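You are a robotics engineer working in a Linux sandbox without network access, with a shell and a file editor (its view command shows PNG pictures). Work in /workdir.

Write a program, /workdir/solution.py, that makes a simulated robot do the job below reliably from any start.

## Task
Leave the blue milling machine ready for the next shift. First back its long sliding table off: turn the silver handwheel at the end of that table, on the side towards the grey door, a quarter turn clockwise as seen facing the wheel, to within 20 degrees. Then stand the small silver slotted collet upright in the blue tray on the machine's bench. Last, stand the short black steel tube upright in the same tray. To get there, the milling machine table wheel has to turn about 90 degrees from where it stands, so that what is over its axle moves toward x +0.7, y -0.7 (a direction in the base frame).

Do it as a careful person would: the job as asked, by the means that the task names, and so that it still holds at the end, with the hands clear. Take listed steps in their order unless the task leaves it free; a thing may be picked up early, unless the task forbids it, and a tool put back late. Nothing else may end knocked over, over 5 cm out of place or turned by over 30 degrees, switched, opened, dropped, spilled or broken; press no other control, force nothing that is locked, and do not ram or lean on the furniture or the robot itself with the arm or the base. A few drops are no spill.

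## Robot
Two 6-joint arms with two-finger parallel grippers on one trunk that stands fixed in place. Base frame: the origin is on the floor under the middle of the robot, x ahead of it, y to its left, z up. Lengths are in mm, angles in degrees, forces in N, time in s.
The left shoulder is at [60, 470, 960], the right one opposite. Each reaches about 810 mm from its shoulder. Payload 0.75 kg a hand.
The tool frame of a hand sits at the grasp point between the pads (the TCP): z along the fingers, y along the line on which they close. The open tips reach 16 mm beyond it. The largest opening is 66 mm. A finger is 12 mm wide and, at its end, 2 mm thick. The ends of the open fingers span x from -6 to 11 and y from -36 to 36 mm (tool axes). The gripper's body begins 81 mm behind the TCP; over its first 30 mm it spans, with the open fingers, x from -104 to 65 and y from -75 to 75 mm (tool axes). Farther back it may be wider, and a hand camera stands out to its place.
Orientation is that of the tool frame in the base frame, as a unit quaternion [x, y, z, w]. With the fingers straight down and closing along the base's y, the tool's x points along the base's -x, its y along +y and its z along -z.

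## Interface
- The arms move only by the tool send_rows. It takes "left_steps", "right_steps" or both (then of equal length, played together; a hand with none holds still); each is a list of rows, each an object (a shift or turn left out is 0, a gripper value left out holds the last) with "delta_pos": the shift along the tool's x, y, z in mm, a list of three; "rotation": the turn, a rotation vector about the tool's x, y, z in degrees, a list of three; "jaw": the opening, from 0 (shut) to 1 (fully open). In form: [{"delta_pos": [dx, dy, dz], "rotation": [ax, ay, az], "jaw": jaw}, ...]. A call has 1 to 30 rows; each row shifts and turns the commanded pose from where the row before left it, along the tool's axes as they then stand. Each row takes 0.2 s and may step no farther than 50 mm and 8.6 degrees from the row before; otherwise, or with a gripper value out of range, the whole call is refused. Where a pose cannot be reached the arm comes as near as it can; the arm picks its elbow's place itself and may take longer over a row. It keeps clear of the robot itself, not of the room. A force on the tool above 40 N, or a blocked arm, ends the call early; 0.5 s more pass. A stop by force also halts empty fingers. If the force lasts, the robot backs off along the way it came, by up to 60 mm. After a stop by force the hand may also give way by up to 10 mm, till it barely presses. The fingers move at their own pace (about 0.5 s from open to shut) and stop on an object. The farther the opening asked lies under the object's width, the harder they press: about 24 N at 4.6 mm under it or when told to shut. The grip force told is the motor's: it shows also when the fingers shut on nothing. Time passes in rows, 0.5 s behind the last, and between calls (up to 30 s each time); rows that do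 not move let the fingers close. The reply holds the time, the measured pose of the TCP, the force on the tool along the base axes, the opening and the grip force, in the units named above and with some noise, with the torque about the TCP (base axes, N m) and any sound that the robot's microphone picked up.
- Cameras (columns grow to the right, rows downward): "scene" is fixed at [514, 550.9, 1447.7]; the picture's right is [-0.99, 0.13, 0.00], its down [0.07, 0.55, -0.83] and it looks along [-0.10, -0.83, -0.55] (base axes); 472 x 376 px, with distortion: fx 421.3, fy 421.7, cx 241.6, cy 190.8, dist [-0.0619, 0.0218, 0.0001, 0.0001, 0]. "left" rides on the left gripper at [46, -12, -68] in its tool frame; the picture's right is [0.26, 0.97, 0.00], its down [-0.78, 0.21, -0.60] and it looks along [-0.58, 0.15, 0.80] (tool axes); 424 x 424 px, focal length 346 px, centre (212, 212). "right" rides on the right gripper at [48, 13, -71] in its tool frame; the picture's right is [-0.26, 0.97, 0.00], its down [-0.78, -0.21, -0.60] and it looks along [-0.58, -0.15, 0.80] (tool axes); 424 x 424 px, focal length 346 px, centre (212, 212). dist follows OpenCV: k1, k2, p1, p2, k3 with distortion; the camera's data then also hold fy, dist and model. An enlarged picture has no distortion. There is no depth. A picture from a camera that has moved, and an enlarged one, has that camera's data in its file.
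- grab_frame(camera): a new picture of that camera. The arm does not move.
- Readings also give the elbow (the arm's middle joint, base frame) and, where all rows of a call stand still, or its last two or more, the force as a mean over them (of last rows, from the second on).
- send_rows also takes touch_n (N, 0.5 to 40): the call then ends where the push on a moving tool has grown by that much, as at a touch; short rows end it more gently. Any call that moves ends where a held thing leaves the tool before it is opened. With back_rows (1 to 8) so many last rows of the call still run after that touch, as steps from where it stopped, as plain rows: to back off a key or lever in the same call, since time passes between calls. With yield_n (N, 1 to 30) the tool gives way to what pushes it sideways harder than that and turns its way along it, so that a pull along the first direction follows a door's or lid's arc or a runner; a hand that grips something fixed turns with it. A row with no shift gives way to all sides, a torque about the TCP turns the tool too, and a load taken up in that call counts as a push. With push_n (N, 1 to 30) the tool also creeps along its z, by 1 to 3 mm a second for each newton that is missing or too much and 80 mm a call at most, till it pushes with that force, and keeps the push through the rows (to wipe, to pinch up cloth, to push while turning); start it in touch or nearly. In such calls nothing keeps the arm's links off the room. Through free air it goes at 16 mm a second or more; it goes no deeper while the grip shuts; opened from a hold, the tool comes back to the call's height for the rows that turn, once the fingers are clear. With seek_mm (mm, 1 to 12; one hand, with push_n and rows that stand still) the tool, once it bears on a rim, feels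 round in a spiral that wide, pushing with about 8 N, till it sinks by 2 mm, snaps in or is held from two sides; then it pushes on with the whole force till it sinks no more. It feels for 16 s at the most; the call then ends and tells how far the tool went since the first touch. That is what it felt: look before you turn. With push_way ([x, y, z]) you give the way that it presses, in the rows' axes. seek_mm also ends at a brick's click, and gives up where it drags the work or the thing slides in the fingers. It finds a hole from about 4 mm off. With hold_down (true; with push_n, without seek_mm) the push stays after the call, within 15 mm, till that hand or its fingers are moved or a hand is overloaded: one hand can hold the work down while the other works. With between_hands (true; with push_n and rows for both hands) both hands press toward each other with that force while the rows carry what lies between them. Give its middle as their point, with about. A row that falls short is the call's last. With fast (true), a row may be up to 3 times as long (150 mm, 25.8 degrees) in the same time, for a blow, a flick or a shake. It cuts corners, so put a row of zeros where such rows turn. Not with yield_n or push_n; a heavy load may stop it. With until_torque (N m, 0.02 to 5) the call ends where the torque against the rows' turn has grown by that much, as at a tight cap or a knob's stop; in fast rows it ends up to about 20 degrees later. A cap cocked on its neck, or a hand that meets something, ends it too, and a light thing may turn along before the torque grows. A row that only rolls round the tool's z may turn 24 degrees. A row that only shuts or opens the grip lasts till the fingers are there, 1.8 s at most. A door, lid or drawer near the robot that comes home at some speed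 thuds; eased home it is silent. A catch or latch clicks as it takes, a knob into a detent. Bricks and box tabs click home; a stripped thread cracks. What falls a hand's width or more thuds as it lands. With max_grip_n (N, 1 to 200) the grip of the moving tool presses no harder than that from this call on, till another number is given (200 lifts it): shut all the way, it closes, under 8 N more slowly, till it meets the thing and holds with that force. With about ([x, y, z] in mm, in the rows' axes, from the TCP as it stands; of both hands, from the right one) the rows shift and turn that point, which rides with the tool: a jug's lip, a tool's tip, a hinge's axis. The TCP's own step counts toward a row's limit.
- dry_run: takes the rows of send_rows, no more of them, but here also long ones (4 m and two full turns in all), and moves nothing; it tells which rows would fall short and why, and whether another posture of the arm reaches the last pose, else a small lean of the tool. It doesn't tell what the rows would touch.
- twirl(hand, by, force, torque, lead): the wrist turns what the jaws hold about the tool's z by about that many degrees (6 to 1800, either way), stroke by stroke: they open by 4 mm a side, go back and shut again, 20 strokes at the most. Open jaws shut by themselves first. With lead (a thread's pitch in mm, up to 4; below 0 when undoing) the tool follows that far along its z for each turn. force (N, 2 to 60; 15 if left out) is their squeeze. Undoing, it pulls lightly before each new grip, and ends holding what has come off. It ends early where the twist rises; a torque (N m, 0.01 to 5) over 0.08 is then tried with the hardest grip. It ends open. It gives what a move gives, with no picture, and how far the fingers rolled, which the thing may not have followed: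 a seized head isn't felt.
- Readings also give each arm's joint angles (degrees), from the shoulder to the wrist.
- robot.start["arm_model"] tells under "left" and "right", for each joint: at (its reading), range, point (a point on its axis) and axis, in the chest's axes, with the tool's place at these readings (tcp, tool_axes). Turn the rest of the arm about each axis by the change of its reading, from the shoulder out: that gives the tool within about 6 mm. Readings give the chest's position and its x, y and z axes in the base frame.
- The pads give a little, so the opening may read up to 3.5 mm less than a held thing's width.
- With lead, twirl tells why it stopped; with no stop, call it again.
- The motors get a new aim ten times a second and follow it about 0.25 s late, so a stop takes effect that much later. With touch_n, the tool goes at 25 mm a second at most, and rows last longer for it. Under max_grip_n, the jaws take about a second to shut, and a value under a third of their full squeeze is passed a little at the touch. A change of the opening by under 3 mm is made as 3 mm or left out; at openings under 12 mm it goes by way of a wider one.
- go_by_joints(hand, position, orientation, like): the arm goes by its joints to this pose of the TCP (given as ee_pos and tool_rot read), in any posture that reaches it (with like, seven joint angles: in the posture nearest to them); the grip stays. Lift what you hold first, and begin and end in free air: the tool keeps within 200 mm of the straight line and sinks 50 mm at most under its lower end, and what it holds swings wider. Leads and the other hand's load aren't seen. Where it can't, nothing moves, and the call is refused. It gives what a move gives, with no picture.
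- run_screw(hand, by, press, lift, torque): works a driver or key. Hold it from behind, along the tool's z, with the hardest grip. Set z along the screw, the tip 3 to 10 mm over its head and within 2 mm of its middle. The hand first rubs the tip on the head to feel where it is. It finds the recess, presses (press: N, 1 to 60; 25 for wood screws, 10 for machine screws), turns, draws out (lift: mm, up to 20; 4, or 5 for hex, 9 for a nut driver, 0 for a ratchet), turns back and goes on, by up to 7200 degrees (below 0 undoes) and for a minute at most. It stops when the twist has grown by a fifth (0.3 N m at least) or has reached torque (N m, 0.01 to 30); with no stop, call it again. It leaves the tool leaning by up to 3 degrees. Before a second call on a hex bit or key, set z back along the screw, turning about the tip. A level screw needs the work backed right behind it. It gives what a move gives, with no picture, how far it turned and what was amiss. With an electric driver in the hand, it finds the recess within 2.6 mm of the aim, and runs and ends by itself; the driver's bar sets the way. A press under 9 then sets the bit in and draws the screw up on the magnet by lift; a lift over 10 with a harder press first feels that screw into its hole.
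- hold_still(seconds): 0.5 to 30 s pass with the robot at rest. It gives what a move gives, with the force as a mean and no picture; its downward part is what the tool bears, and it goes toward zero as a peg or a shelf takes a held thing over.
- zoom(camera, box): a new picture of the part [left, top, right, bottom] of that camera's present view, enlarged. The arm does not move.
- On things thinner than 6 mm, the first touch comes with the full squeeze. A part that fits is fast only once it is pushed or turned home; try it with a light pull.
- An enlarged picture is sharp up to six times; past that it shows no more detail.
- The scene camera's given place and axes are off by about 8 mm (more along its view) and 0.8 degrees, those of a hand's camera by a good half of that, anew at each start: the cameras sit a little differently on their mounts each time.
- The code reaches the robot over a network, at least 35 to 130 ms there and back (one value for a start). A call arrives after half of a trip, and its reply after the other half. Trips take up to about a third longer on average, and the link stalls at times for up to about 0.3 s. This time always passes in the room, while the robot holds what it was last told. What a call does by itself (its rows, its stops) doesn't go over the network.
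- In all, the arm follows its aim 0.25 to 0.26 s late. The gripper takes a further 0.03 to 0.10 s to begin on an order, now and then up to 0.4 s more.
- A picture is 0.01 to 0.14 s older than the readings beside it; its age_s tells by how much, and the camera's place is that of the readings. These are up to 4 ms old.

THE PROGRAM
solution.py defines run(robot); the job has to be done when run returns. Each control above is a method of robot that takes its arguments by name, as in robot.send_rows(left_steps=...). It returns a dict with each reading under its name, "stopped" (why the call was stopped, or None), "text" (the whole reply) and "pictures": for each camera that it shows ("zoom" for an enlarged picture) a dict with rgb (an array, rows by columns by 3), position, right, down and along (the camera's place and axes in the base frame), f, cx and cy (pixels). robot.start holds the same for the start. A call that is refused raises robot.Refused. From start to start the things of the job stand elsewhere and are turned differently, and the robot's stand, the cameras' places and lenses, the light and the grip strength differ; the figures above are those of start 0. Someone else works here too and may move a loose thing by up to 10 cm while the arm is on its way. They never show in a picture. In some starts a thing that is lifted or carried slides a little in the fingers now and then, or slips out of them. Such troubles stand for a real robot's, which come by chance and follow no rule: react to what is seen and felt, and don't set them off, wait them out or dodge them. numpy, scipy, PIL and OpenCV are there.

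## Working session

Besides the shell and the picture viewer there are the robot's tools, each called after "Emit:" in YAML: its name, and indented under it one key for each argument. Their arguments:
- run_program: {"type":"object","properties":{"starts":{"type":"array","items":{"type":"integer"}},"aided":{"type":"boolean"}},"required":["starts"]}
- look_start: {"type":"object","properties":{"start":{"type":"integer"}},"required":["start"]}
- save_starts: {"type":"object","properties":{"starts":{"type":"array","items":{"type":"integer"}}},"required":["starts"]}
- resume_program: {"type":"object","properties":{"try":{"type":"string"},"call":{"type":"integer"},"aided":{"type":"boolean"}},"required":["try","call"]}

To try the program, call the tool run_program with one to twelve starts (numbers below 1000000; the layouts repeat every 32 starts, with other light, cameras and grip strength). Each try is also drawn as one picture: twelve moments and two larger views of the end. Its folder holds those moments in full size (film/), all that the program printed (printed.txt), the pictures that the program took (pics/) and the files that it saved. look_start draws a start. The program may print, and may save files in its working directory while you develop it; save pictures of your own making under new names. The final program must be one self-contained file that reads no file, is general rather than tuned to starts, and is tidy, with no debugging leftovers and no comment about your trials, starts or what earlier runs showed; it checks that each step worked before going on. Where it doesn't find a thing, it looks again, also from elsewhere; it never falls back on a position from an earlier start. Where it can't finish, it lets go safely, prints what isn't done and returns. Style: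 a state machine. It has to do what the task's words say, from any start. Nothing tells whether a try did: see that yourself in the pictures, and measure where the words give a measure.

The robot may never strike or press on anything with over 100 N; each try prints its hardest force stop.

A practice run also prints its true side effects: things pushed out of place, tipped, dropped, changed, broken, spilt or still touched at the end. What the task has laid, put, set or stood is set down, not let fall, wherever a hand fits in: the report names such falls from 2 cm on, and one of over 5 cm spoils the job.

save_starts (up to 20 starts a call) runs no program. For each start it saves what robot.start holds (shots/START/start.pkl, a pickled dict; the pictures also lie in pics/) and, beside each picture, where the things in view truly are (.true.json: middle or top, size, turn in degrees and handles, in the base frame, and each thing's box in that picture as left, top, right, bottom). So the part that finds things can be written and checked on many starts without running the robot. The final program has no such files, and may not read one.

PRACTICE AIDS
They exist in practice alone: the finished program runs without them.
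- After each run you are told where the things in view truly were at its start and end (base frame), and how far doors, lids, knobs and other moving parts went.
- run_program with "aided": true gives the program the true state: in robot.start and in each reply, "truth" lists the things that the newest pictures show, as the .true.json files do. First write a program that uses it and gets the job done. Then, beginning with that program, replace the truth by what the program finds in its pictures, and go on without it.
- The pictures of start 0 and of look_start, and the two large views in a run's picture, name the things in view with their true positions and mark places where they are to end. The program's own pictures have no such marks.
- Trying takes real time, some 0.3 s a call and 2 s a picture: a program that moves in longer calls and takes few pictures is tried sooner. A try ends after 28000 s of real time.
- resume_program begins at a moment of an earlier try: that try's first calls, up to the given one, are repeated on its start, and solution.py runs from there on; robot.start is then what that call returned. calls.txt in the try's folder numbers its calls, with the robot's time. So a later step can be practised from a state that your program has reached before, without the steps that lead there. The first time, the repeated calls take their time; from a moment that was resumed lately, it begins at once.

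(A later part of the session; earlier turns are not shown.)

```bash
cd /workdir/dev; cat p1_geom.py p2_vision.py p3_models.py
```

```text
import enum
import functools
import itertools
from collections import Counter, namedtuple

import cv2
import numpy as np
from scipy.spatial import ConvexHull
from scipy.spatial.transform import Rotation

UP = np.array([0.0, 0.0, 1.0])


# ---------------------------------------------------------------- geometry

def unit(v):
    v = np.asarray(v, float)
    return v / (np.linalg.norm(v, axis=-1, keepdims=True) + 1e-12)


def turn(vector_deg):
    return Rotation.from_rotvec(vector_deg, degrees=True).as_matrix()


def turn_of(matrix):
    return Rotation.from_matrix(matrix).as_rotvec(degrees=True)


def pose(at=(0, 0, 0), axes=np.eye(3)):
    result = np.eye(4)
    result[:3, :3], result[:3, 3] = axes, at
    return result


def place(frame, points):
    return np.asarray(points, float) @ frame[:3, :3].T + frame[:3, 3]


def poses(places, axes):
    result = np.tile(np.eye(4), (len(places), 1, 1))
    result[:, :3, :3], result[:, :3, 3] = axes, places
    return result


def carried(frames, points):
    """The points placed by each of the frames."""
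    return np.einsum("nij,kj->nki", frames[:, :3, :3], points) + frames[:, None, :3, 3]


def inverse(frame):
    return pose(-frame[:3, 3] @ frame[:3, :3], frame[:3, :3].T)


def nudged(frame, shift=(0, 0, 0), spin=(0, 0, 0)):
    """The frame shifted, and turned about its own origin, along the outer axes."""
    return pose(frame[:3, 3] + shift, turn(spin) @ frame[:3, :3])


def aim(azimuth, pitch):
    """Axes whose z points straight down at pitch 0, and level toward the azimuth at pitch 90."""
    return turn([0, 0, azimuth]) @ turn([0, 180 - pitch, 0])


def heading(v):
    return np.degrees(np.arctan2(v[1], v[0]))


def angle_between(a, b):
    return np.degrees(np.arccos(np.clip(unit(a) @ unit(b), -1, 1)))


def gap(a, b):
    """The distance between the origins of two frames."""
    return np.linalg.norm(a[:3, 3] - b[:3, 3])


def circle(radius, z, count=32):
    a = np.linspace(0, 2 * np.pi, count, endpoint=False)
    return np.c_[radius * np.cos(a), radius * np.sin(a), np.full(count, float(z))]


def rounded_rectangle(half_x, half_y, radius, z):
    a = np.radians([q * 90 + k * 22.5 for q in range(4) for k in range(5)])
    signs = np.repeat([[1, 1], [-1, 1], [-1, -1], [1, -1]], 5, axis=0)
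    xy = signs * [half_x - radius, half_y - radius] + radius * np.c_[np.cos(a), np.sin(a)]
    return np.c_[xy, np.full(len(a), float(z))]


def block(xs, ys, zs, chamfer=0.0):
    corners = np.array(list(itertools.product(xs, ys, zs)), float)
    if not chamfer:
        return corners
    inward = np.sign(corners.mean(0) - corners) * chamfer
    return np.vstack([corners + inward * (1 - np.eye(3)[k]) for k in range(3)])


class Solid:
    """A convex body, given by its corners."""

    def __init__(self, *corners):
        self.corners = np.vstack(corners)
        self.planes = np.unique(ConvexHull(self.corners).equations.round(5), axis=0)

    def distance(self, points):
        """How far the points lie outside (never more than they truly do)."""
        return (points @ self.planes[:, :3].T + self.planes[:, 3]).max(-1)

    def hides(self, points, eye, skin=1.0):
        at_point = points @ self.planes[:, :3].T + self.planes[:, 3] + skin
        at_eye = self.planes[:, :3] @ eye + self.planes[:, 3] + skin
        crossing = at_point / (at_point - at_eye + 1e-9)
        enter = np.where(at_point > 0, np.where(at_eye > 0, 2, crossing), 0).max(1)
        leave = np.where((at_point <= 0) & (at_eye > 0), crossing, 1).min(1)
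        return enter < leave

    def outline(self, eye):
        """The closed chain of corners that bounds the body as seen from the eye."""
        rays = self.corners - eye
        plane = self.planes[np.argmax(self.planes[:, :3] @ eye + self.planes[:, 3]), :3]
        across = unit(np.cross(plane, [0.31, 0.53, 0.79]))
        flat = rays @ np.c_[across, np.cross(plane, across)] / np.maximum(-rays @ plane, 1e-3)[:, None]
        return self.corners[cv2.convexHull(flat.astype(np.float32), returnPoints=False).ravel()]


class Balls:
    """A body made of balls."""

    def __init__(self, centres, radii):
        self.centres, self.radii = centres, radii

    def hides(self, points, eye, skin=1.0):
        rays, offsets = points - eye, self.centres - eye
        share = np.clip(rays @ offsets.T / (rays ** 2).sum(1)[:, None], 0, 1)
        return (np.linalg.norm(offsets - share[..., None] * rays[:, None], axis=-1) < self.radii - skin).any(1)


# ---------------------------------------------------------------- pictures and edge models

DARK, BRIGHT, BLUE, ANY = range(4)      # what the inner side of an edge looks like
DIRECTIONS = 16

Edges = namedtuple("Edges", "points tangents outward kinds")
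Fit = namedtuple("Fit", "pose camera score share")


def chain(corners, kind, spacing, inside, closed=True):
    """Evenly spaced edge samples along a chain of corners; `inside` is a point on its inner side."""
    corners = np.asarray(corners, float)
    if closed:
        corners = np.vstack([corners, corners[:1]])
    steps = np.diff(corners, axis=0)
    ends = np.cumsum(np.linalg.norm(steps, axis=1))
    count = max(int(round(ends[-1] / spacing)), 2)
    along = (np.arange(count) + 0.5) * ends[-1] / count
    k = np.searchsorted(ends, along)
    tangents = unit(steps[k])
    points = corners[k + 1] - tangents * (ends[k] - along)[:, None]
    return Edges(points, tangents, unit(points - inside), np.full(count, kind))


def contour(solid, kind, spacing, eye):
    return chain(solid.outline(eye), kind, spacing, solid.corners.mean(0))


def joined(parts):
    return Edges(*(np.concatenate(field) for field in zip(*parts)))


def only(edges, keep):
    return Edges(*(field[keep] for field in edges))


def together(*parts):
    """One model made of (model, frame) pairs."""
    def model(eye):
        found = [(part(place(inverse(frame), eye)), frame) for part, frame in parts]
        return joined([Edges(place(frame, edges.points), edges.tangents @ frame[:3, :3].T,
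                             edges.outward @ frame[:3, :3].T, edges.kinds) for edges, frame in found])
    return model


def in_sight(edges, solids, eye):
    for solid in solids:
        edges = only(edges, ~solid.hides(edges.points, eye))
    return edges


class View:
    """A picture with its camera, able to find and fit edge models.

    A model is a function from the eye's place in the thing's frame to the edges seen from there.
    Screens are (frame, solids) pairs that may stand between the camera and a thing; `robot` holds the robot's own.
    A hand's camera is uncertain about the `tool` that carries it.
    """

    def __init__(self, picture, camera=None, robot=(), tool=None):
        self.camera = given_camera(picture) if camera is None else camera
        self.robot, self.screens = list(robot), list(robot)
        self.pivot = (self.camera if tool is None else tool)[:3, 3]
        self.f, self.centre = picture["f"], np.array([picture["cx"] - 0.5, picture["cy"] - 0.5])
        self.rgb = picture["rgb"]
        if picture.get("dist") is not None:
            lens = np.array([[self.f, 0, self.centre[0]], [0, self.f, self.centre[1]], [0, 0, 1]])
            real = lens.copy()
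            real[1, 1] = picture.get("fy", self.f)
            self.rgb = cv2.undistort(self.rgb, real, np.array(picture["dist"], float), None, lens)
        self.size = np.array(self.rgb.shape[1::-1])
        smooth = cv2.GaussianBlur(self.rgb.astype(np.float32), (0, 0), 0.8)
        self.light = np.log(smooth.mean(2) + 15)
        self.blue = (smooth[..., 2] - smooth[..., 0]) / (smooth.sum(2) + 40)
        self.slopes = np.dstack([cv2.Sobel(layer, cv2.CV_32F, dx, 1 - dx, scale=gain / 8)
                                 for layer, gain in ((self.light, 1), (self.blue, 2)) for dx in (1, 0)])
        self.maps = {}

    def behind(self, screens):
        self.screens = self.robot + list(screens)
        return self

    def move_to(self, camera):
        """Takes the camera, and the hand that it sees, to where it was found to be."""
        change = camera @ inverse(self.camera)
        self.camera, self.pivot = camera, place(change, self.pivot)
        self.robot = [(change @ frame, solids) for frame, solids in self.robot]

    def pixels(self, points, camera=None):
        local = place(inverse(self.camera if camera is None else camera), points)
        return self.centre + self.f * local[..., :2] / np.maximum(local[..., 2:], 1.0)

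    def ray(self, pixel):
        return self.camera[:3, :3] @ np.r_[(pixel - self.centre) / self.f, 1]

    def scale(self, point):
        """Pixels to the mm at the point."""
        return self.f / max((point - self.camera[:3, 3]) @ self.camera[:3, 2], 20.0)

    def shifted(self, frame, shift):
        """The frame moved across the view so that its image moves by the shift."""
        return nudged(frame, self.camera[:3, :2] @ shift / self.scale(frame[:3, 3]))

    def shows(self, pixels, margin=3):
        return ((pixels >= margin) & (pixels < self.size - 1 - margin)).all(-1)

    def project(self, model, frame, camera):
        """The model's edges that the picture can show: points, pixels, normals, kinds and their share."""
        eye = camera[:3, 3]
        edges = model(place(inverse(frame), eye))
        points = place(frame, edges.points)
        pixels = self.pixels(points, camera)
        along = unit(self.pixels(points + edges.tangents @ frame[:3, :3].T * 0.2, camera) - pixels)
        out = self.pixels(points + edges.outward @ frame[:3, :3].T * 0.2, camera) - pixels
        normals = np.c_[along[:, 1], -along[:, 0]]
        normals *= np.where((normals * out).sum(1) < 0, -1, 1)[:, None]
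        keep = self.shows(pixels) & ((points - eye) @ camera[:3, 2] > 20)
        for where, solids in self.screens:
            local = inverse(where)
            for solid in solids:
                keep[keep] = ~solid.hides(place(local, points[keep]), place(local, eye), skin=0)
        return points[keep], pixels[keep], normals[keep], edges.kinds[keep], keep.sum() / max(len(keep), 1)

    @staticmethod
    def response(slopes, normals, kinds):
        """The slope across an edge, in the sense that its kind expects, and how well its direction agrees."""
        light = slopes[..., 0] * normals[..., 0] + slopes[..., 1] * normals[..., 1]
        blue = slopes[..., 2] * normals[..., 0] + slopes[..., 3] * normals[..., 1]
        across = np.choose(kinds, [light, -light, -blue, np.hypot(light, blue)])
        light, blue = np.hypot(slopes[..., 0], slopes[..., 1]), np.hypot(slopes[..., 2], slopes[..., 3])
        whole = np.choose(kinds, [light, light, blue, np.hypot(light, blue)])
        across = np.maximum(across, 0)
        return across, (across / (whole + 1e-6)) ** 6 * across / (across + 0.025)

    def evidence(self, kind, direction, pad):
        key = kind, direction % (DIRECTIONS // 2 if kind == ANY else DIRECTIONS), pad
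        if key not in self.maps:
            a = direction * 2 * np.pi / DIRECTIONS
            agreement = self.response(self.slopes, np.float32([np.cos(a), np.sin(a)]), kind)[1]
            spread = cv2.dilate(agreement, np.ones((3, 3), np.uint8))
            self.maps[key] = np.pad(cv2.blur(spread, (3, 3)), pad)
        return self.maps[key]

    def scan(self, model, frame, reach, least_share=0.3):
        """Slides the model's image by up to `reach` pixels; gives the best score and its shift."""
        _, pixels, normals, kinds, share = self.project(model, frame, self.camera)
        if share < least_share or len(pixels) < 12:
            return 0.0, np.zeros(2)
        pad = 128
        reach = int(min(reach, pad))
        directions = np.round(np.arctan2(normals[:, 1], normals[:, 0]) * DIRECTIONS / (2 * np.pi)).astype(int)
        total = np.zeros((2 * reach + 1,) * 2, np.float32)
        for (u, v), kind, direction in zip(np.round(pixels).astype(int) + pad - reach, kinds, directions):
            total += self.evidence(kind, direction, pad)[v:v + 2 * reach + 1, u:u + 2 * reach + 1]
        _, best, _, at = cv2.minMaxLoc(total)
        return best / len(pixels) * share ** 0.25, np.array(at, float) - reach

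    def fit(self, model, frame, thing_sd, camera_sd=(0,) * 6, toward=None, reaches=(6, 4, 3, 3, 2, 2)):
        """Moves the thing and the camera, within their (mm, degree) uncertainties, onto the picture's edges.

        The thing's turns count about its own axes. It first makes the thing look as it would in the frame `toward`.
        """
        sd = np.r_[thing_sd, camera_sd].astype(float)
        state, camera, current, quality = np.zeros(12), self.camera, frame, np.zeros(0)
        for reach in (() if toward is None else (0, 0)) + tuple(reaches):
            points, pixels, normals, kinds, share = self.project(model, current, camera)
            if len(points) < 10:
                return Fit(frame, self.camera, 0.0, 0.0)
            if reach:
                gaps, quality = self.nearest_edges(pixels, normals, kinds, reach)
            else:
                wanted = self.pixels(place(toward @ inverse(current), points))
                gaps, quality = ((wanted - pixels) * normals).sum(1), np.ones(len(points))
            local = place(inverse(camera), points)
            pull = np.c_[normals, -(normals * local[:, :2]).sum(1) / local[:, 2]] * self.f / local[:, 2:]
            pull = pull @ camera[:3, :3].T
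            jacobian = np.c_[pull, np.radians(np.cross(points - current[:3, 3], pull)) @ frame[:3, :3],
                             -pull, -np.radians(np.cross(points - self.pivot, pull))] * sd
            step, tolerance = np.zeros(12), max(reach / 3, 0.7) if reach else 1.5
            for k in range(5):
                miss = (gaps - jacobian @ step) / tolerance * (k > 0 and reach > 0)
                weights = quality / (1 + miss ** 2 / 2) ** 2 / tolerance ** 2 * min(1, 40 / len(points))
                step = np.linalg.solve(jacobian.T @ (jacobian * weights[:, None]) + np.eye(12),
                                       jacobian.T @ (gaps * weights) - state)
            state += step
            change = state * sd
            current = nudged(frame, change[:3], frame[:3, :3] @ change[3:6])
            camera = pose(self.pivot + change[6:9], turn(change[9:])) @ pose(-self.pivot) @ self.camera
        agreement = quality * (np.abs(gaps - jacobian @ step) < 1.5)
        return Fit(current, camera, float(agreement.mean()), share)

    def nearest_edges(self, pixels, normals, kinds, reach):
        offsets = np.arange(-reach - 0.5, reach + 0.75, 0.5)
        spots = (pixels[:, None] + offsets[:, None] * normals[:, None]).astype(np.float32)
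        slopes = cv2.remap(self.slopes, spots[..., 0], spots[..., 1], cv2.INTER_LINEAR)
        across, agreement = self.response(slopes, normals[:, None], kinds[:, None])
        before, middle, after = across[:, :-2], across[:, 1:-1], across[:, 2:]
        merit = agreement[:, 1:-1] * ((middle >= before) & (middle > after))
        k = np.argmax(merit * (1 - 0.4 * (offsets[1:-1] / reach) ** 2), axis=1)
        i = np.arange(len(k))
        bend = np.minimum(before[i, k] - 2 * middle[i, k] + after[i, k], -1e-6)
        between = np.clip((before[i, k] - after[i, k]) / (2 * bend), -1, 1)
        return offsets[k + 1] + 0.5 * between, merit[i, k]


def given_camera(picture):
    axes = np.c_[picture["right"], picture["down"], picture["along"]]
    return pose(picture["position"], Rotation.from_matrix(axes).as_matrix())


# ---------------------------------------------------------------- the mill, its bench and the loose things
# The mill's frame: on the floor under the wheel's hub, y along the axle into the table, z up.

BENCH_Z = 850.0
BENCH_END = ((-518.0, 40.0), (-46.0, 330.0))        # the part of the bench top that faces the robot
HUB = pose((0, 0, 1050), turn([90, 0, 0]))          # the wheel's frame: z out of its face, y up
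CRANK_ARM, CRANK_RADIUS, CRANK_END = 46.0, 10.3, 78.0

FOOT = Solid(block((-419, 19), (160, 260), (852, 905), 10))
BASE = Solid(block((-458, 60), (246, 560), (852, 945), 10))
COLUMN = Solid(block((-440, -270), (329, 470), (900, 1700), 9))
BELLOWS = Solid(block((-275, -90), (310, 520), (945, 1000)))
TABLE = Solid(block((-90, 100), (71, 724), (1019, 1079)))
BRACKET = Solid(block((-81, 91), (44, 70), (1020, 1069), 5))
CABINET = Solid(block((-148, 48), (200, 305), (1305, 1560)))
RIM = Solid(circle(55, -7), circle(57.2, -2), circle(57.2, 4.5), circle(53, 9))
CRANK = Solid(*(circle(radius, z, 20) + [CRANK_ARM, 0, 0]
                for radius, z in ((7.5, 12), (CRANK_RADIUS, CRANK_END - 1.3), (8.6, CRANK_END))))
WHEEL = Solid(place(HUB, RIM.corners))
MILL_SOLIDS = (FOOT, BASE, COLUMN, BELLOWS, TABLE, BRACKET, CABINET, WHEEL)
CABLE = np.array([(-113, 228, 1305), (-126, 209, 1223), (-148, 180, 1156), (-170, 147, 1089), (-191, 128, 1020),
                  (-214, 115, 961), (-245, 106, 912), (-288, 108, 872), (-332, 122, 857), (-382, 142, 856),
                  (-431, 167, 857), (-490, 194, 863), (-525, 200, 858)], float)
CABLE_RADIUS = 7.0
CABLE_BALLS = Balls(chain(CABLE, ANY, 8, UP, closed=False).points, CABLE_RADIUS + 1)

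TRAY_HALF, TRAY_HEIGHT, TRAY_WALL, TRAY_FLOOR = np.array([80.0, 50.0]), 39.5, 3.0, 4.5
TRAY = Solid(rounded_rectangle(*TRAY_HALF, 11, 3), rounded_rectangle(*TRAY_HALF, 11, TRAY_HEIGHT))
TRAY_WALLS = [Solid(block((k * 77, k * 80), (-48, 48), (0, TRAY_HEIGHT))) for k in (1, -1)] + \
             [Solid(block((-78, 78), (k * 47, k * 50), (0, TRAY_HEIGHT))) for k in (1, -1)]
COLLET_BODY = Solid(circle(12.1, 17, 24), circle(12.1, -2, 24), circle(8.8, -17, 24))
TUBE_BODY = Solid(circle(15.1, 30), circle(15.1, -30))


def dark_line(start, end, facing, width, spacing):
    start, end = np.array(start, float), np.array(end, float)
    side = unit(np.cross(end - start, facing)) * width / 2
    return joined([chain([start + s, end + s], DARK, spacing, (start + end) / 2, closed=False) for s in (side, -side)])


GROOVES = joined([dark_line((x, -25, BENCH_Z), (x, 150, BENCH_Z), UP, 3.4, 10) for x in -375.3 + 143.8 * np.arange(4)]
                 + [dark_line((-515, -29.8, BENCH_Z), (190, -29.8, BENCH_Z), UP, 3.4, 15)])
WHEEL_FACE = joined([chain(circle(radius, z), kind, spacing, UP * z) for radius, z, kind, spacing
                     in ((46, 9.5, ANY, 8), (39.5, 0.5, DARK, 10), (14, 7, ANY, 5), (4.9, 10, DARK, 3))])
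CRANK_FACE = chain(circle(8.6, CRANK_END) + [CRANK_ARM, 0, 0], ANY, 3, (CRANK_ARM, 0, CRANK_END))


def rim_edges(eye):
    return joined([contour(RIM, ANY, 6, eye)] + [WHEEL_FACE] * int(unit(eye)[2] > 0.3))


def wheel_edges(eye):
    crank = contour(CRANK, ANY, 2, eye)
    return joined([in_sight(rim_edges(eye), [CRANK], eye), only(crank, crank.points[:, 2] > 14)]
                  + [CRANK_FACE] * int(eye[2] > CRANK_END + 15))


def table_end_edges(eye):
    edges = joined([contour(BRACKET, BLUE, 9, eye), contour(TABLE, ANY, 15, eye)])
    edges = in_sight(only(edges, edges.points[:, 1] < 250), (WHEEL, BRACKET, TABLE), eye)
    return joined([edges, in_sight(together((rim_edges, HUB))(eye), (BRACKET, TABLE), eye)])


def mill_edges(eye):
    parts = [GROOVES] + [contour(solid, BLUE, 12, eye) for solid in (FOOT, BASE, COLUMN)]
    return joined([in_sight(joined(parts), MILL_SOLIDS, eye), table_end_edges(eye)])


def wheel_frame(angle):
    """The wheel's frame on the mill with x toward its crank; the angle counts anticlockwise as seen facing it."""
    return HUB @ pose(axes=turn(UP * angle))


TRAY_INNER_RIM = chain(rounded_rectangle(*(TRAY_HALF - TRAY_WALL), 8, TRAY_HEIGHT), DARK, 8, UP * TRAY_HEIGHT)
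TRAY_OUTER_RIM = chain(rounded_rectangle(*TRAY_HALF, 11, TRAY_HEIGHT), BRIGHT, 8, UP * TRAY_HEIGHT)


def tray_edges(eye):
    near = (np.cross(TRAY_OUTER_RIM.tangents, UP) * (eye - TRAY_OUTER_RIM.points)).sum(1) > 0
    return joined([contour(TRAY, BLUE, 4, eye), TRAY_INNER_RIM, only(TRAY_OUTER_RIM, near)])


SLOT_SIDES = circle(1, 0, 6)
COLLET_FACE = joined([chain(circle(2.4, 17), DARK, 1.5, UP * 17)]
                     + [dark_line(side * 3.5 + UP * 17, side * 11.5 + UP * 17, UP, 1.1, 2.7) for side in SLOT_SIDES])
COLLET_SLOTS = [dark_line(side * 12.2 + UP * 17, side * 12.2 - UP * 8, side, 1.1, 3.5) for side in SLOT_SIDES]
COLLET_RIM = chain(circle(12.1, 17), ANY, 2.5, UP * 17)
COLLET_FOOT = chain(circle(8.8, -17), ANY, 2.5, UP * -17)
TUBE_BORE = chain(circle(9, 30), DARK, 3, UP * 30)
TUBE_RIM = chain(circle(15.1, 30), BRIGHT, 4, UP * 30)


def near_side(rim, eye):
    return only(rim, (rim.outward * (eye - rim.points)).sum(1) > 0)


def collet_edges(eye):
    parts = [contour(COLLET_BODY, ANY, 2, eye)]
    if unit(eye - UP * 17)[2] > 0.2:
        parts += [COLLET_FACE, near_side(COLLET_RIM, eye)]
    if unit(eye + UP * 17)[2] < -0.2:
        parts.append(near_side(COLLET_FOOT, eye))
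    return joined(parts + [slot for side, slot in zip(SLOT_SIDES, COLLET_SLOTS) if unit(eye - side * 12) @ side > 0.3])


def tube_edges(eye):
    parts = [contour(TUBE_BODY, DARK, 2.5, eye)]
    for end in (1, -1):
        if unit(eye * [1, 1, end] - UP * 30)[2] > 0.2:
            face = joined([TUBE_BORE, near_side(TUBE_RIM, eye)])
            parts.append(face._replace(points=face.points * [1, 1, end]))
    return joined(parts)


# A thing's frame lies in its middle, with z toward its top. It is gripped at the height `hold` in that frame.
# `spins` are the turns about z that look different; `ends` are the turns about x that leave it the same.
Thing = namedtuple("Thing", "name radius height hold body edges spins ends")
COLLET = Thing("collet", 12.0, 34.0, 8.0, COLLET_BODY, collet_edges, (0, 12, 24, 36, 48), (0,))
TUBE = Thing("tube", 16.0, 60.0, 12.0, TUBE_BODY, tube_edges, (0,), (0, 180))


def fingers(opening, padding=0.0):
    """The two fingers in the tool's frame."""
    tip = block((-2 - padding, 8 + padding), (-0.4 - padding, 1.2 + padding), (15 + padding,))
    root = np.array([(-21, 4.7, -40), (19.4, 4.7, -40), (19.4, 24.6, -40), (-21, 15, -40)])
    if padding:
        root = np.vstack([block((-27, 27), (3.5, 28), (-44,)), block((-30, 30), (5, 30), (-64,))])
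    return [Solid((np.vstack([tip, root]) + [0, opening / 2, 0]) * [1, k, 1]) for k in (1, -1)]


def finger_edges(opening):
    solids = fingers(opening)

    def model(eye):
        edges = joined([contour(solid, DARK, 1.0, eye) for solid in solids])
        return only(edges, edges.points[:, 2] > -20)
    return model
```

```bash
cd /workdir/dev; cat p4_find.py p5_arm.py
```

```text
# ---------------------------------------------------------------- finding things in a picture

SCENE_CAMERA_SD = (8, 8, 8, 0.8, 0.8, 0.8)
HAND_CAMERA_SD = (4, 4, 4, 2, 2, 2)
NO_FIT = Fit(None, None, 0.0, 0.0)
AT_HUB = pose(HUB[:3, 3])


def slid(view, frame, shift):
    """The frame moved level so that its origin's image moves by the shift."""
    eye, ray = view.camera[:3, 3], view.ray(view.pixels(frame[:3, 3]) + shift)
    if abs(ray[2]) < 0.1:
        return frame
    return pose(eye + ray * (frame[2, 3] - eye[2]) / ray[2], frame[:3, :3])


def best_apart(scored, count, distance, angle=360.0):
    """The best of (score, frame) pairs, leaving out those that repeat a better one."""
    chosen = []
    for score, frame in sorted(scored, key=lambda pair: -pair[0]):
        if score > 0 and all(np.linalg.norm(frame[:3, 3] - other[:3, 3]) > distance
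                             or np.linalg.norm(turn_of(frame[:3, :3].T @ other[:3, :3])) > angle for other in chosen):
            chosen.append(frame)
            if len(chosen) == count:
                break
    return chosen


def best_fit(fits, least_share=0.0):
    return max((fit for fit in fits if fit.share >= least_share), key=lambda fit: fit.score, default=NO_FIT)


def track(view, model, frames, reach, thing_sd, camera_sd=(0,) * 6, least_share=0.3):
    """The best fit of a thing that is within `reach` mm of where the frames, which differ in spin, have it."""
    origin = frames[0][:3, 3]
    ray = origin - view.camera[:3, 3]
    count = int(reach / np.linalg.norm(ray) / 0.035 + 0.5)
    scored = []
    for frame, k in itertools.product(frames, range(-count, count + 1)):
        guess = nudged(frame, ray * 0.035 * k)
        score, shift = view.scan(model, guess, reach * view.scale(origin), least_share)
        scored.append((score, view.shifted(guess, shift)))
    return best_fit([view.fit(model, pose(origin, found[:3, :3]), thing_sd, camera_sd, found, (9, 6, 4, 3, 3, 2, 2))
                     for found in best_apart(scored, 4, 3, 10)], least_share)


def search(view, model, guesses, reach, thing_sd, keep=6, angle=360.0, least_share=0.45):
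    """Scans within `reach` mm of each guess, fits the most promising and gives the best fit."""
    scored = []
    for guess in guesses:
        if view.shows(view.pixels(guess[:3, 3]), -reach * view.scale(guess[:3, 3])):
            score, shift = view.scan(model, guess, reach * view.scale(guess[:3, 3]), least_share)
            scored.append((score, slid(view, guess, shift)))
    fits = []
    for frame in best_apart(scored, keep, 8, angle):
        _, shift = view.scan(model, frame, 8, least_share)
        fits.append(view.fit(model, frame, thing_sd, toward=view.shifted(frame, shift)))
    return best_fit(fits, least_share)


def find_mill(view, shoulders, camera_sd):
    """The mill's pose, searched wherever an arm could reach both its wheel and its bench."""
    scored = []
    for x, y in itertools.product(range(200, 1100, 80), range(-1000, 1001, 80)):
        hub = np.array([x, y, HUB[2, 3]])
        if not view.shows(view.pixels(hub), -20) or min(np.linalg.norm(hub - s) for s in shoulders) > 950:
            continue
        for yaw in range(0, 360, 10):
            mill = pose((x, y, 0), turn([0, 0, yaw]))
            if min(np.linalg.norm(place(mill, (-350, 60, BENCH_Z)) - s) for s in shoulders) < 800 \
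                    and place(mill, (-100, 400, 0))[0] > 300:
                score, shift = view.scan(table_end_edges, mill, 50 * view.scale(hub))
                scored.append((score, slid(view, mill @ AT_HUB, shift) @ inverse(AT_HUB)))
    rescored = []
    for mill in best_apart(scored, 16, 30, 12):
        for yaw in range(-8, 9, 2):
            guess = nudged(mill, spin=(0, 0, yaw))
            score, shift = view.scan(mill_edges, guess, 10, 0.15)
            rescored.append((score, slid(view, guess @ AT_HUB, shift) @ inverse(AT_HUB)))
    fits = [view.fit(mill_edges, mill, (30, 30, 0, 0, 0, 3), camera_sd, reaches=(8, 6, 5, 4, 3, 3, 2, 2))
            for mill in best_apart(rescored, 6, 10, 1.5)]
    return best_fit(fits)


def crank_angle(mill, wheel):
    return heading((inverse(mill @ HUB) @ wheel)[:3, 0])


def find_wheel(view, mill, angles, reach):
    """The fit of the wheel within `reach` mm of where the mill has it, with its crank near one of the angles."""
    thing_sd = (reach / 4, reach / 4, 0, 0, 0, 8)
    rim = track(view, rim_edges, [mill @ HUB], reach, thing_sd, HAND_CAMERA_SD)
    if rim is NO_FIT:
        return NO_FIT
    hub, scored = place(view.camera @ inverse(rim.camera), rim.pose[:3, 3]), []
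    for angle, tilt, yaw in itertools.product(angles, (-4, 0, 4), (-4, 0, 4)):
        guess = pose(hub, mill[:3, :3] @ turn([tilt, 0, yaw]) @ wheel_frame(angle)[:3, :3])
        score, shift = view.scan(wheel_edges, guess, 6)
        scored.append((score, view.shifted(guess, shift)))
    return best_fit(view.fit(wheel_edges, mill @ wheel_frame(crank_angle(mill, found)), thing_sd, HAND_CAMERA_SD, found)
                    for found in best_apart(scored, 10, 5, 7))


def bench_spots(step):
    """Places on the free top of the bench's end, in the mill's frame."""
    (x0, x1), (y0, y1) = BENCH_END
    spots = np.array(list(itertools.product(np.arange(x0 + step / 2, x1, step),
                                            np.arange(y0 + step / 2, y1, step), [BENCH_Z])))
    return spots[np.minimum(FOOT.distance(spots + UP * 20), BASE.distance(spots + UP * 20)) > -step / 2]


def find_tray(view, mill):
    guesses = [mill @ pose(spot, turn([0, 0, yaw])) for spot in bench_spots(70) if spot[1] < 160
               for yaw in range(0, 180, 6)]
    return search(view, tray_edges, guesses, 45, (15, 15, 1, 0.5, 0.5, 5), angle=4, least_share=0.3)


def spun(thing, frame):
    return [frame @ pose(axes=turn([0, 0, spin])) for spin in thing.spins]


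def standing(thing, foot, end=0):
    return pose(foot + UP * thing.height / 2, turn([end, 0, 0]))


def lying(thing, foot, azimuth):
    """The thing on its side, with its top toward the azimuth."""
    return pose(foot + UP * thing.body.corners[:, 0].max(), aim(azimuth, 90))


def find_thing(view, thing, feet, enough):
    """The best fit of the thing near one of the feet's places: upright or, if that scores too little, fallen."""
    guesses = [frame for foot in feet for frame in spun(thing, standing(thing, foot))]
    upright = search(view, thing.edges, guesses, 45, (10, 10, 2, 1, 1, 10), angle=10)
    if upright.score >= enough or view.scale(feet[0]) < 0.8:
        return upright
    guesses = [lying(thing, foot, azimuth) for foot in feet for azimuth in range(0, 360 // len(thing.ends), 15)]
    guesses += [standing(thing, foot, 180) for foot in feet if 180 not in thing.ends]
    rough = search(view, thing.edges, guesses, 45, (10, 10, 2, 4, 4, 8), keep=12, angle=20)
    if rough.pose is None:
        return upright
    return best_fit([upright, track(view, thing.edges, spun(thing, rough.pose), 3, (5, 5, 2, 4, 4, 4))])


# ---------------------------------------------------------------- the arms
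# Joints: swing about the upright, rise of the upper arm, elbow (0 is straight), forearm twist, wrist bend, roll.

FULL_OPENING = 66.0
PAD = np.array([2.5, 0.0, 4.0])         # where a thing's axis should cross between the pads, in the tool's frame
REST = np.array([220.0, 0.0, 140.0])    # where a resting hand is, from its shoulder
JOINT_RANGE = np.array([(-110, 14, 18, -150, 14, -160), (110, 135, 150, 150, 118, 160)], float)
JOINT_LAG = np.array([(0.1, -0.1, -0.7, -1.2, -0.4, 0.4),       # command minus reading of a joint that falls
                      (0.4, 2.2, 0.1, -0.9, 0.05, 0.7)])        # and of one that grows
JOINT_GIVE = np.array([1.0, 1.0, 1.0, 3.0, 3.0, 3.0])           # how soft the joints are against each other


class Setback(Exception):
    """A step did not work; the state machine decides how to go on."""


def tool_at(point, axes):
    return pose(point - axes @ PAD, axes)


def backed(tool, distance):
    return tool @ pose(UP * -distance)


def raised(frame, height):
    return pose(UP * height) @ frame


def link_axes(swing, slope):
    """Axes of a link with z along it, for arrays of its swing and of its slope above the level."""
    return turn(np.outer(swing, UP)) @ turn(np.outer(90 - slope, (0, 1, 0)))


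@functools.cache
def hand_balls(side, opening):
    """The hand as balls (x, y, z, radius) in the tool's frame."""
    camera_y = 14 if side == "right" else -14
    balls = [(54, camera_y, -80, 15), (38, camera_y, -88, 12), (-82, 7, -121, 25), (-82, -7, -121, 25),
             (-48, 0, -125, 16), (-18, 0, -90, 22), (18, 0, -90, 22), (0, 0, -122, 33), (0, 0, -160, 37),
             (0, 0, -200, 38)] + [(0, y, -82, 21) for y in (-60, -35, 35, 60)]
    for back, k, edge in itertools.product((2, 12, 25, 40, 57, 72), (1, -1), (1, -1)):
        radius = max(0.8 + 0.165 * back, 2.5)
        half_width = 5 + 0.3 * min(back, 62) - 0.7 * radius
        balls.append((3 - 0.06 * back + edge * half_width, k * (opening / 2 + 0.8 + 0.25 * back), 15 - back, radius))
    return np.array(balls, float)


class Arm:
    """One arm. Tool poses given to it and taken from it are true ones: the readings corrected by what was seen."""

    def __init__(self, robot, side):
        start = robot.start
        self.robot, self.side = robot, side
        points = np.array(start["arm_model"][side]["point"])
        self.shoulder = points[1] + start["chest position"]
        self.upper, self.fore = np.linalg.norm(points[3] - points[1]), np.linalg.norm(points[5] - points[3])
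        self.hand = np.linalg.norm(start["arm_model"][side]["tcp"] - points[5])
        self.take_readings(start)
        self.command, self.lag = self.reading, JOINT_LAG.copy()
        self.given_mount = inverse(self.reading) @ given_camera(start["pictures"][side])
        self.mount, self.finger_pictures = self.given_mount, []
        self.error = np.eye(4)
        self.first_azimuth = self.azimuth(self.reading[:3, 3])

    def take_readings(self, reply):
        axes = Rotation.from_quat(reply[self.side + "_tool_rot"]).as_matrix()
        self.reading = pose(reply[self.side + "_ee_pos"], axes)
        self.opening = reply[self.side + "_opening"]
        self.gripping = self.opening > 5 and reply[self.side + "_grasp_force"] > 4

    @property
    def tool(self):
        return self.reading @ self.error

    @property
    def posture(self):
        return self.solve(self.reading)[0]

    def azimuth(self, point):
        return heading(point - self.shoulder)

    def drawn_in(self, azimuth, pitch):
        return pose(self.shoulder + turn(UP * azimuth) @ (REST + [3 * pitch, 0, 0]), aim(azimuth, pitch))

    def solve(self, readings):
        readings = np.reshape(readings, (-1, 4, 4))
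        span = readings[:, :3, 3] - self.hand * readings[:, :3, 2] - self.shoulder
        length = np.linalg.norm(span, axis=1)
        spread = (self.upper ** 2 + length ** 2 - self.fore ** 2) / (2 * self.upper * length)
        fold = (length ** 2 - self.upper ** 2 - self.fore ** 2) / (2 * self.upper * self.fore)
        swing, rise, elbow = np.degrees([np.arctan2(span[:, 1], span[:, 0]),
                                         np.arcsin(span[:, 2] / length) + np.arccos(np.clip(spread, -1, 1)),
                                         np.arccos(np.clip(fold, -1, 1))])
        wrist = link_axes(swing, rise - elbow).transpose(0, 2, 1) @ readings[:, :3, :3]
        return np.c_[swing, rise, elbow, np.degrees(np.c_[np.arctan2(wrist[:, 1, 2], wrist[:, 0, 2]),
                                                          np.arccos(np.clip(wrist[:, 2, 2], -1, 1)),
                                                          np.arctan2(wrist[:, 2, 1], -wrist[:, 2, 0])])]

    def joints(self, tools):
        return self.solve(np.asarray(tools) @ inverse(self.error))

    def forward(self, joints):
        """Readings, elbows and wrists for an array of joint angles."""
        swing, rise, elbow, twist, bend, roll = np.reshape(joints, (-1, 6)).T
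        forearm = link_axes(swing, rise - elbow)
        axes = forearm @ link_axes(twist, 90 - bend) @ turn(np.outer(roll, UP))
        elbows = self.shoulder + self.upper * link_axes(swing, rise)[:, :, 2]
        wrists = elbows + self.fore * forearm[:, :, 2]
        return poses(wrists + self.hand * axes[:, :, 2], axes), elbows, wrists

    def strain(self, joints):
        """How awkward each posture is: high with a straight elbow or wrist, infinite out of range."""
        _, rise, elbow, twist, bend, roll = joints.T
        strain = (34 / (elbow + 1)) ** 3 + (18 / (bend + 1)) ** 3 + (twist / 130) ** 2 + (roll / 150) ** 4
        out = self.upper * np.cos(np.radians(rise)) + self.fore * np.cos(np.radians(rise - elbow))
        possible = ((joints > JOINT_RANGE[0]) & (joints < JOINT_RANGE[1])).all(1) & (out > 120)
        return np.where(possible, strain + 3 * np.maximum(1 - out / 230, 0), np.inf)

    def balls(self, joints, opening):
        """True tool poses, and centres and radii of balls that cover the hand and the links, for each posture."""
        readings, elbows, wrists = self.forward(joints)
        tools, hand = readings @ self.error, hand_balls(self.side, round(opening))
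        links = [elbows + (wrists - elbows) * k / 6 for k in range(6)]
        links += [self.shoulder + (elbows - self.shoulder) * k / 4 for k in range(4)]
        centres = np.concatenate([carried(tools, hand[:, :3]), np.stack(links, axis=1)], axis=1)
        return tools, centres, np.r_[hand[:, 3], np.full(len(links), 38.0)]

    def body(self, joints=None):
        _, centres, radii = self.balls(self.posture if joints is None else joints, self.opening)
        return Balls(centres[0], radii)

    def swing(self, start, end, spacing=22.0, degrees=5.5):
        """Postures from one posture to another, with every joint moving evenly."""
        tools = self.forward(np.linspace(start, end, 5))[0]
        length = np.linalg.norm(np.diff(tools[:, :3, 3], axis=0), axis=1).max() * 4
        angle = np.linalg.norm(turn_of(tools[1:, :3, :3] @ tools[:-1, :3, :3].transpose(0, 2, 1)), axis=1).max() * 4
        count = int(max(length / spacing, angle / degrees, np.abs(end - start).max() / degrees / 1.5)) + 1
        return np.linspace(start, end, count + 1)[1:]

    def straight(self, goal, spacing):
        """Postures that take the tool to the goal on a straight line."""
        start = self.tool
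        shift, twist = (goal - start)[:3, 3], turn_of(goal[:3, :3] @ start[:3, :3].T)
        count = int(max(np.linalg.norm(shift) / spacing, np.linalg.norm(twist) / 3)) + 1
        share = np.arange(1, count + 1)[:, None] / count
        return self.joints(poses(start[:3, 3] + share * shift, turn(share * twist) @ start[:3, :3]))

    def send(self, rows, **options):
        reply = self.robot.send_rows(**{self.side + "_steps": rows}, **options)
        self.take_readings(reply)
        return reply

    def play(self, path, push=0.0, learn=True):
        """Takes the joints along the path, leading each by its lag. Gives why it ended early, or None."""
        last = self.solve(self.command)[0]
        lead, leads, commands = last - self.posture, [], []
        for step, joints, extra in zip(np.diff(path, axis=0, prepend=[self.posture]), path,
                                       np.broadcast_to(push, np.shape(path))):
            lead = np.clip(lead + 12 * step, *self.lag)
            leads.append(lead)
            commands += list(self.swing(last, joints + lead + extra, 42, 8))
            last = commands[-1]
        commands = self.forward(commands + [last])[0]
        for first in range(0, len(commands), 30):
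            rows = []
            for command in commands[first:first + 30]:
                step = inverse(self.command) @ command
                rows.append({"delta_pos": step[:3, 3].tolist(), "rotation": turn_of(step[:3, :3]).tolist()})
                self.command = command
            reply = self.send(rows)
            if reply["stopped"]:
                self.command = self.reading
                return reply["stopped"]
            if "short by" in reply["text"]:
                nearest = np.argmin(np.linalg.norm(path - self.posture, axis=1))
                self.command = self.forward(self.posture + leads[nearest])[0][0]
                return "out of reach"
        if learn:
            miss = np.clip(path[-1] - self.posture, -1, 1)
            dragged = np.abs(self.lag - lead) < 0.02
            self.lag += np.where(dragged, 0.7, 0.4) * miss * dragged.any(0)
            self.lag[1] = np.maximum(self.lag[1], self.lag[0] + 0.1)
        return None

    def glide(self, goal, spacing=9.0, learn=True):
        path = self.straight(goal, spacing)
        if path[:, 2].min() < 8 or np.abs(np.diff(path, axis=0, prepend=[self.posture])).max() > 45:
            raise Setback("the %s arm cannot go there on a straight line" % self.side)
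        return self.play(path, learn=learn)

    def forget_lag(self):
        """Drops what was learnt about the joints' lag, which is wrong if the hand was held up."""
        self.lag = JOINT_LAG.copy()

    def relax(self):
        """Takes the push out of the joints, so that friction alone holds them."""
        lead = self.solve(self.command)[0] - self.posture
        self.play([self.posture], push=self.lag.mean(0) - np.clip(lead, *self.lag), learn=False)

    def leaning(self, joints, direction):
        """The lead of the joints that pushes the tool along the direction, for each mm that it would give."""
        tips = self.forward(np.vstack([joints, joints + 0.1 * np.eye(6)]))[0][:, :3, 3]
        leverage = (tips[1:] - tips[0]) @ direction / 0.1
        return JOINT_GIVE * leverage / (JOINT_GIVE @ leverage ** 2)

    def set_jaws(self, opening, squeeze=200):
        rows = [{"jaw": float(np.clip(opening / FULL_OPENING, 0, 1))}] + [{"delta_pos": [0, 0, 0]}] * 2
        if self.send(rows, max_grip_n=squeeze)["stopped"]:
            self.command = self.reading

    def picture(self):
        return self.robot.grab_frame(camera=self.side)["pictures"][self.side]

    def view(self, picture):
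        """The picture as a view from where the camera truly is."""
        self.reading = given_camera(picture) @ inverse(self.given_mount)
        if len(self.finger_pictures) < 6 and self.opening > FULL_OPENING - 1.5:
            self.calibrate_mount(picture)
        return View(picture, self.tool @ self.mount, [(self.tool, fingers(self.opening, 1.5))], self.tool)

    def adopt(self, camera):
        """Learns the hand's error from where its camera was found to be."""
        self.error = inverse(self.reading) @ camera @ inverse(self.mount)

    def calibrate_mount(self, picture):
        """Finds how the camera sits on the hand from where it sees the fingertips.

        Only the fingers stay dark in all pictures, so the brightest of them, pixel by pixel, shows their outline.
        """
        self.finger_pictures.append(picture["rgb"].max(2, keepdims=True))
        brightest = np.max(self.finger_pictures, axis=0)
        outline = np.maximum(brightest, 0.55 * np.median(brightest)).repeat(3, axis=2)
        view, model = View({**picture, "rgb": outline}, self.given_mount), finger_edges(self.opening)
        guesses = [pose(self.given_mount[:3, 2] * depth) for depth in np.arange(-22, 22, 0.7)]
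        (_, shift), guess = max(((view.scan(model, guess, 70), guess) for guess in guesses), key=lambda s: s[0][0])
        guess = nudged(guess, self.given_mount[:3, :2] @ shift / view.scale(place(guess, UP * 10)))
        fit = view.fit(model, guess, (3, 3, 3, 0.5, 0.5, 0.5), reaches=(8, 6, 4, 3, 2, 2))
        if fit.score > 0.5:
            self.mount = inverse(fit.pose) @ self.given_mount
```

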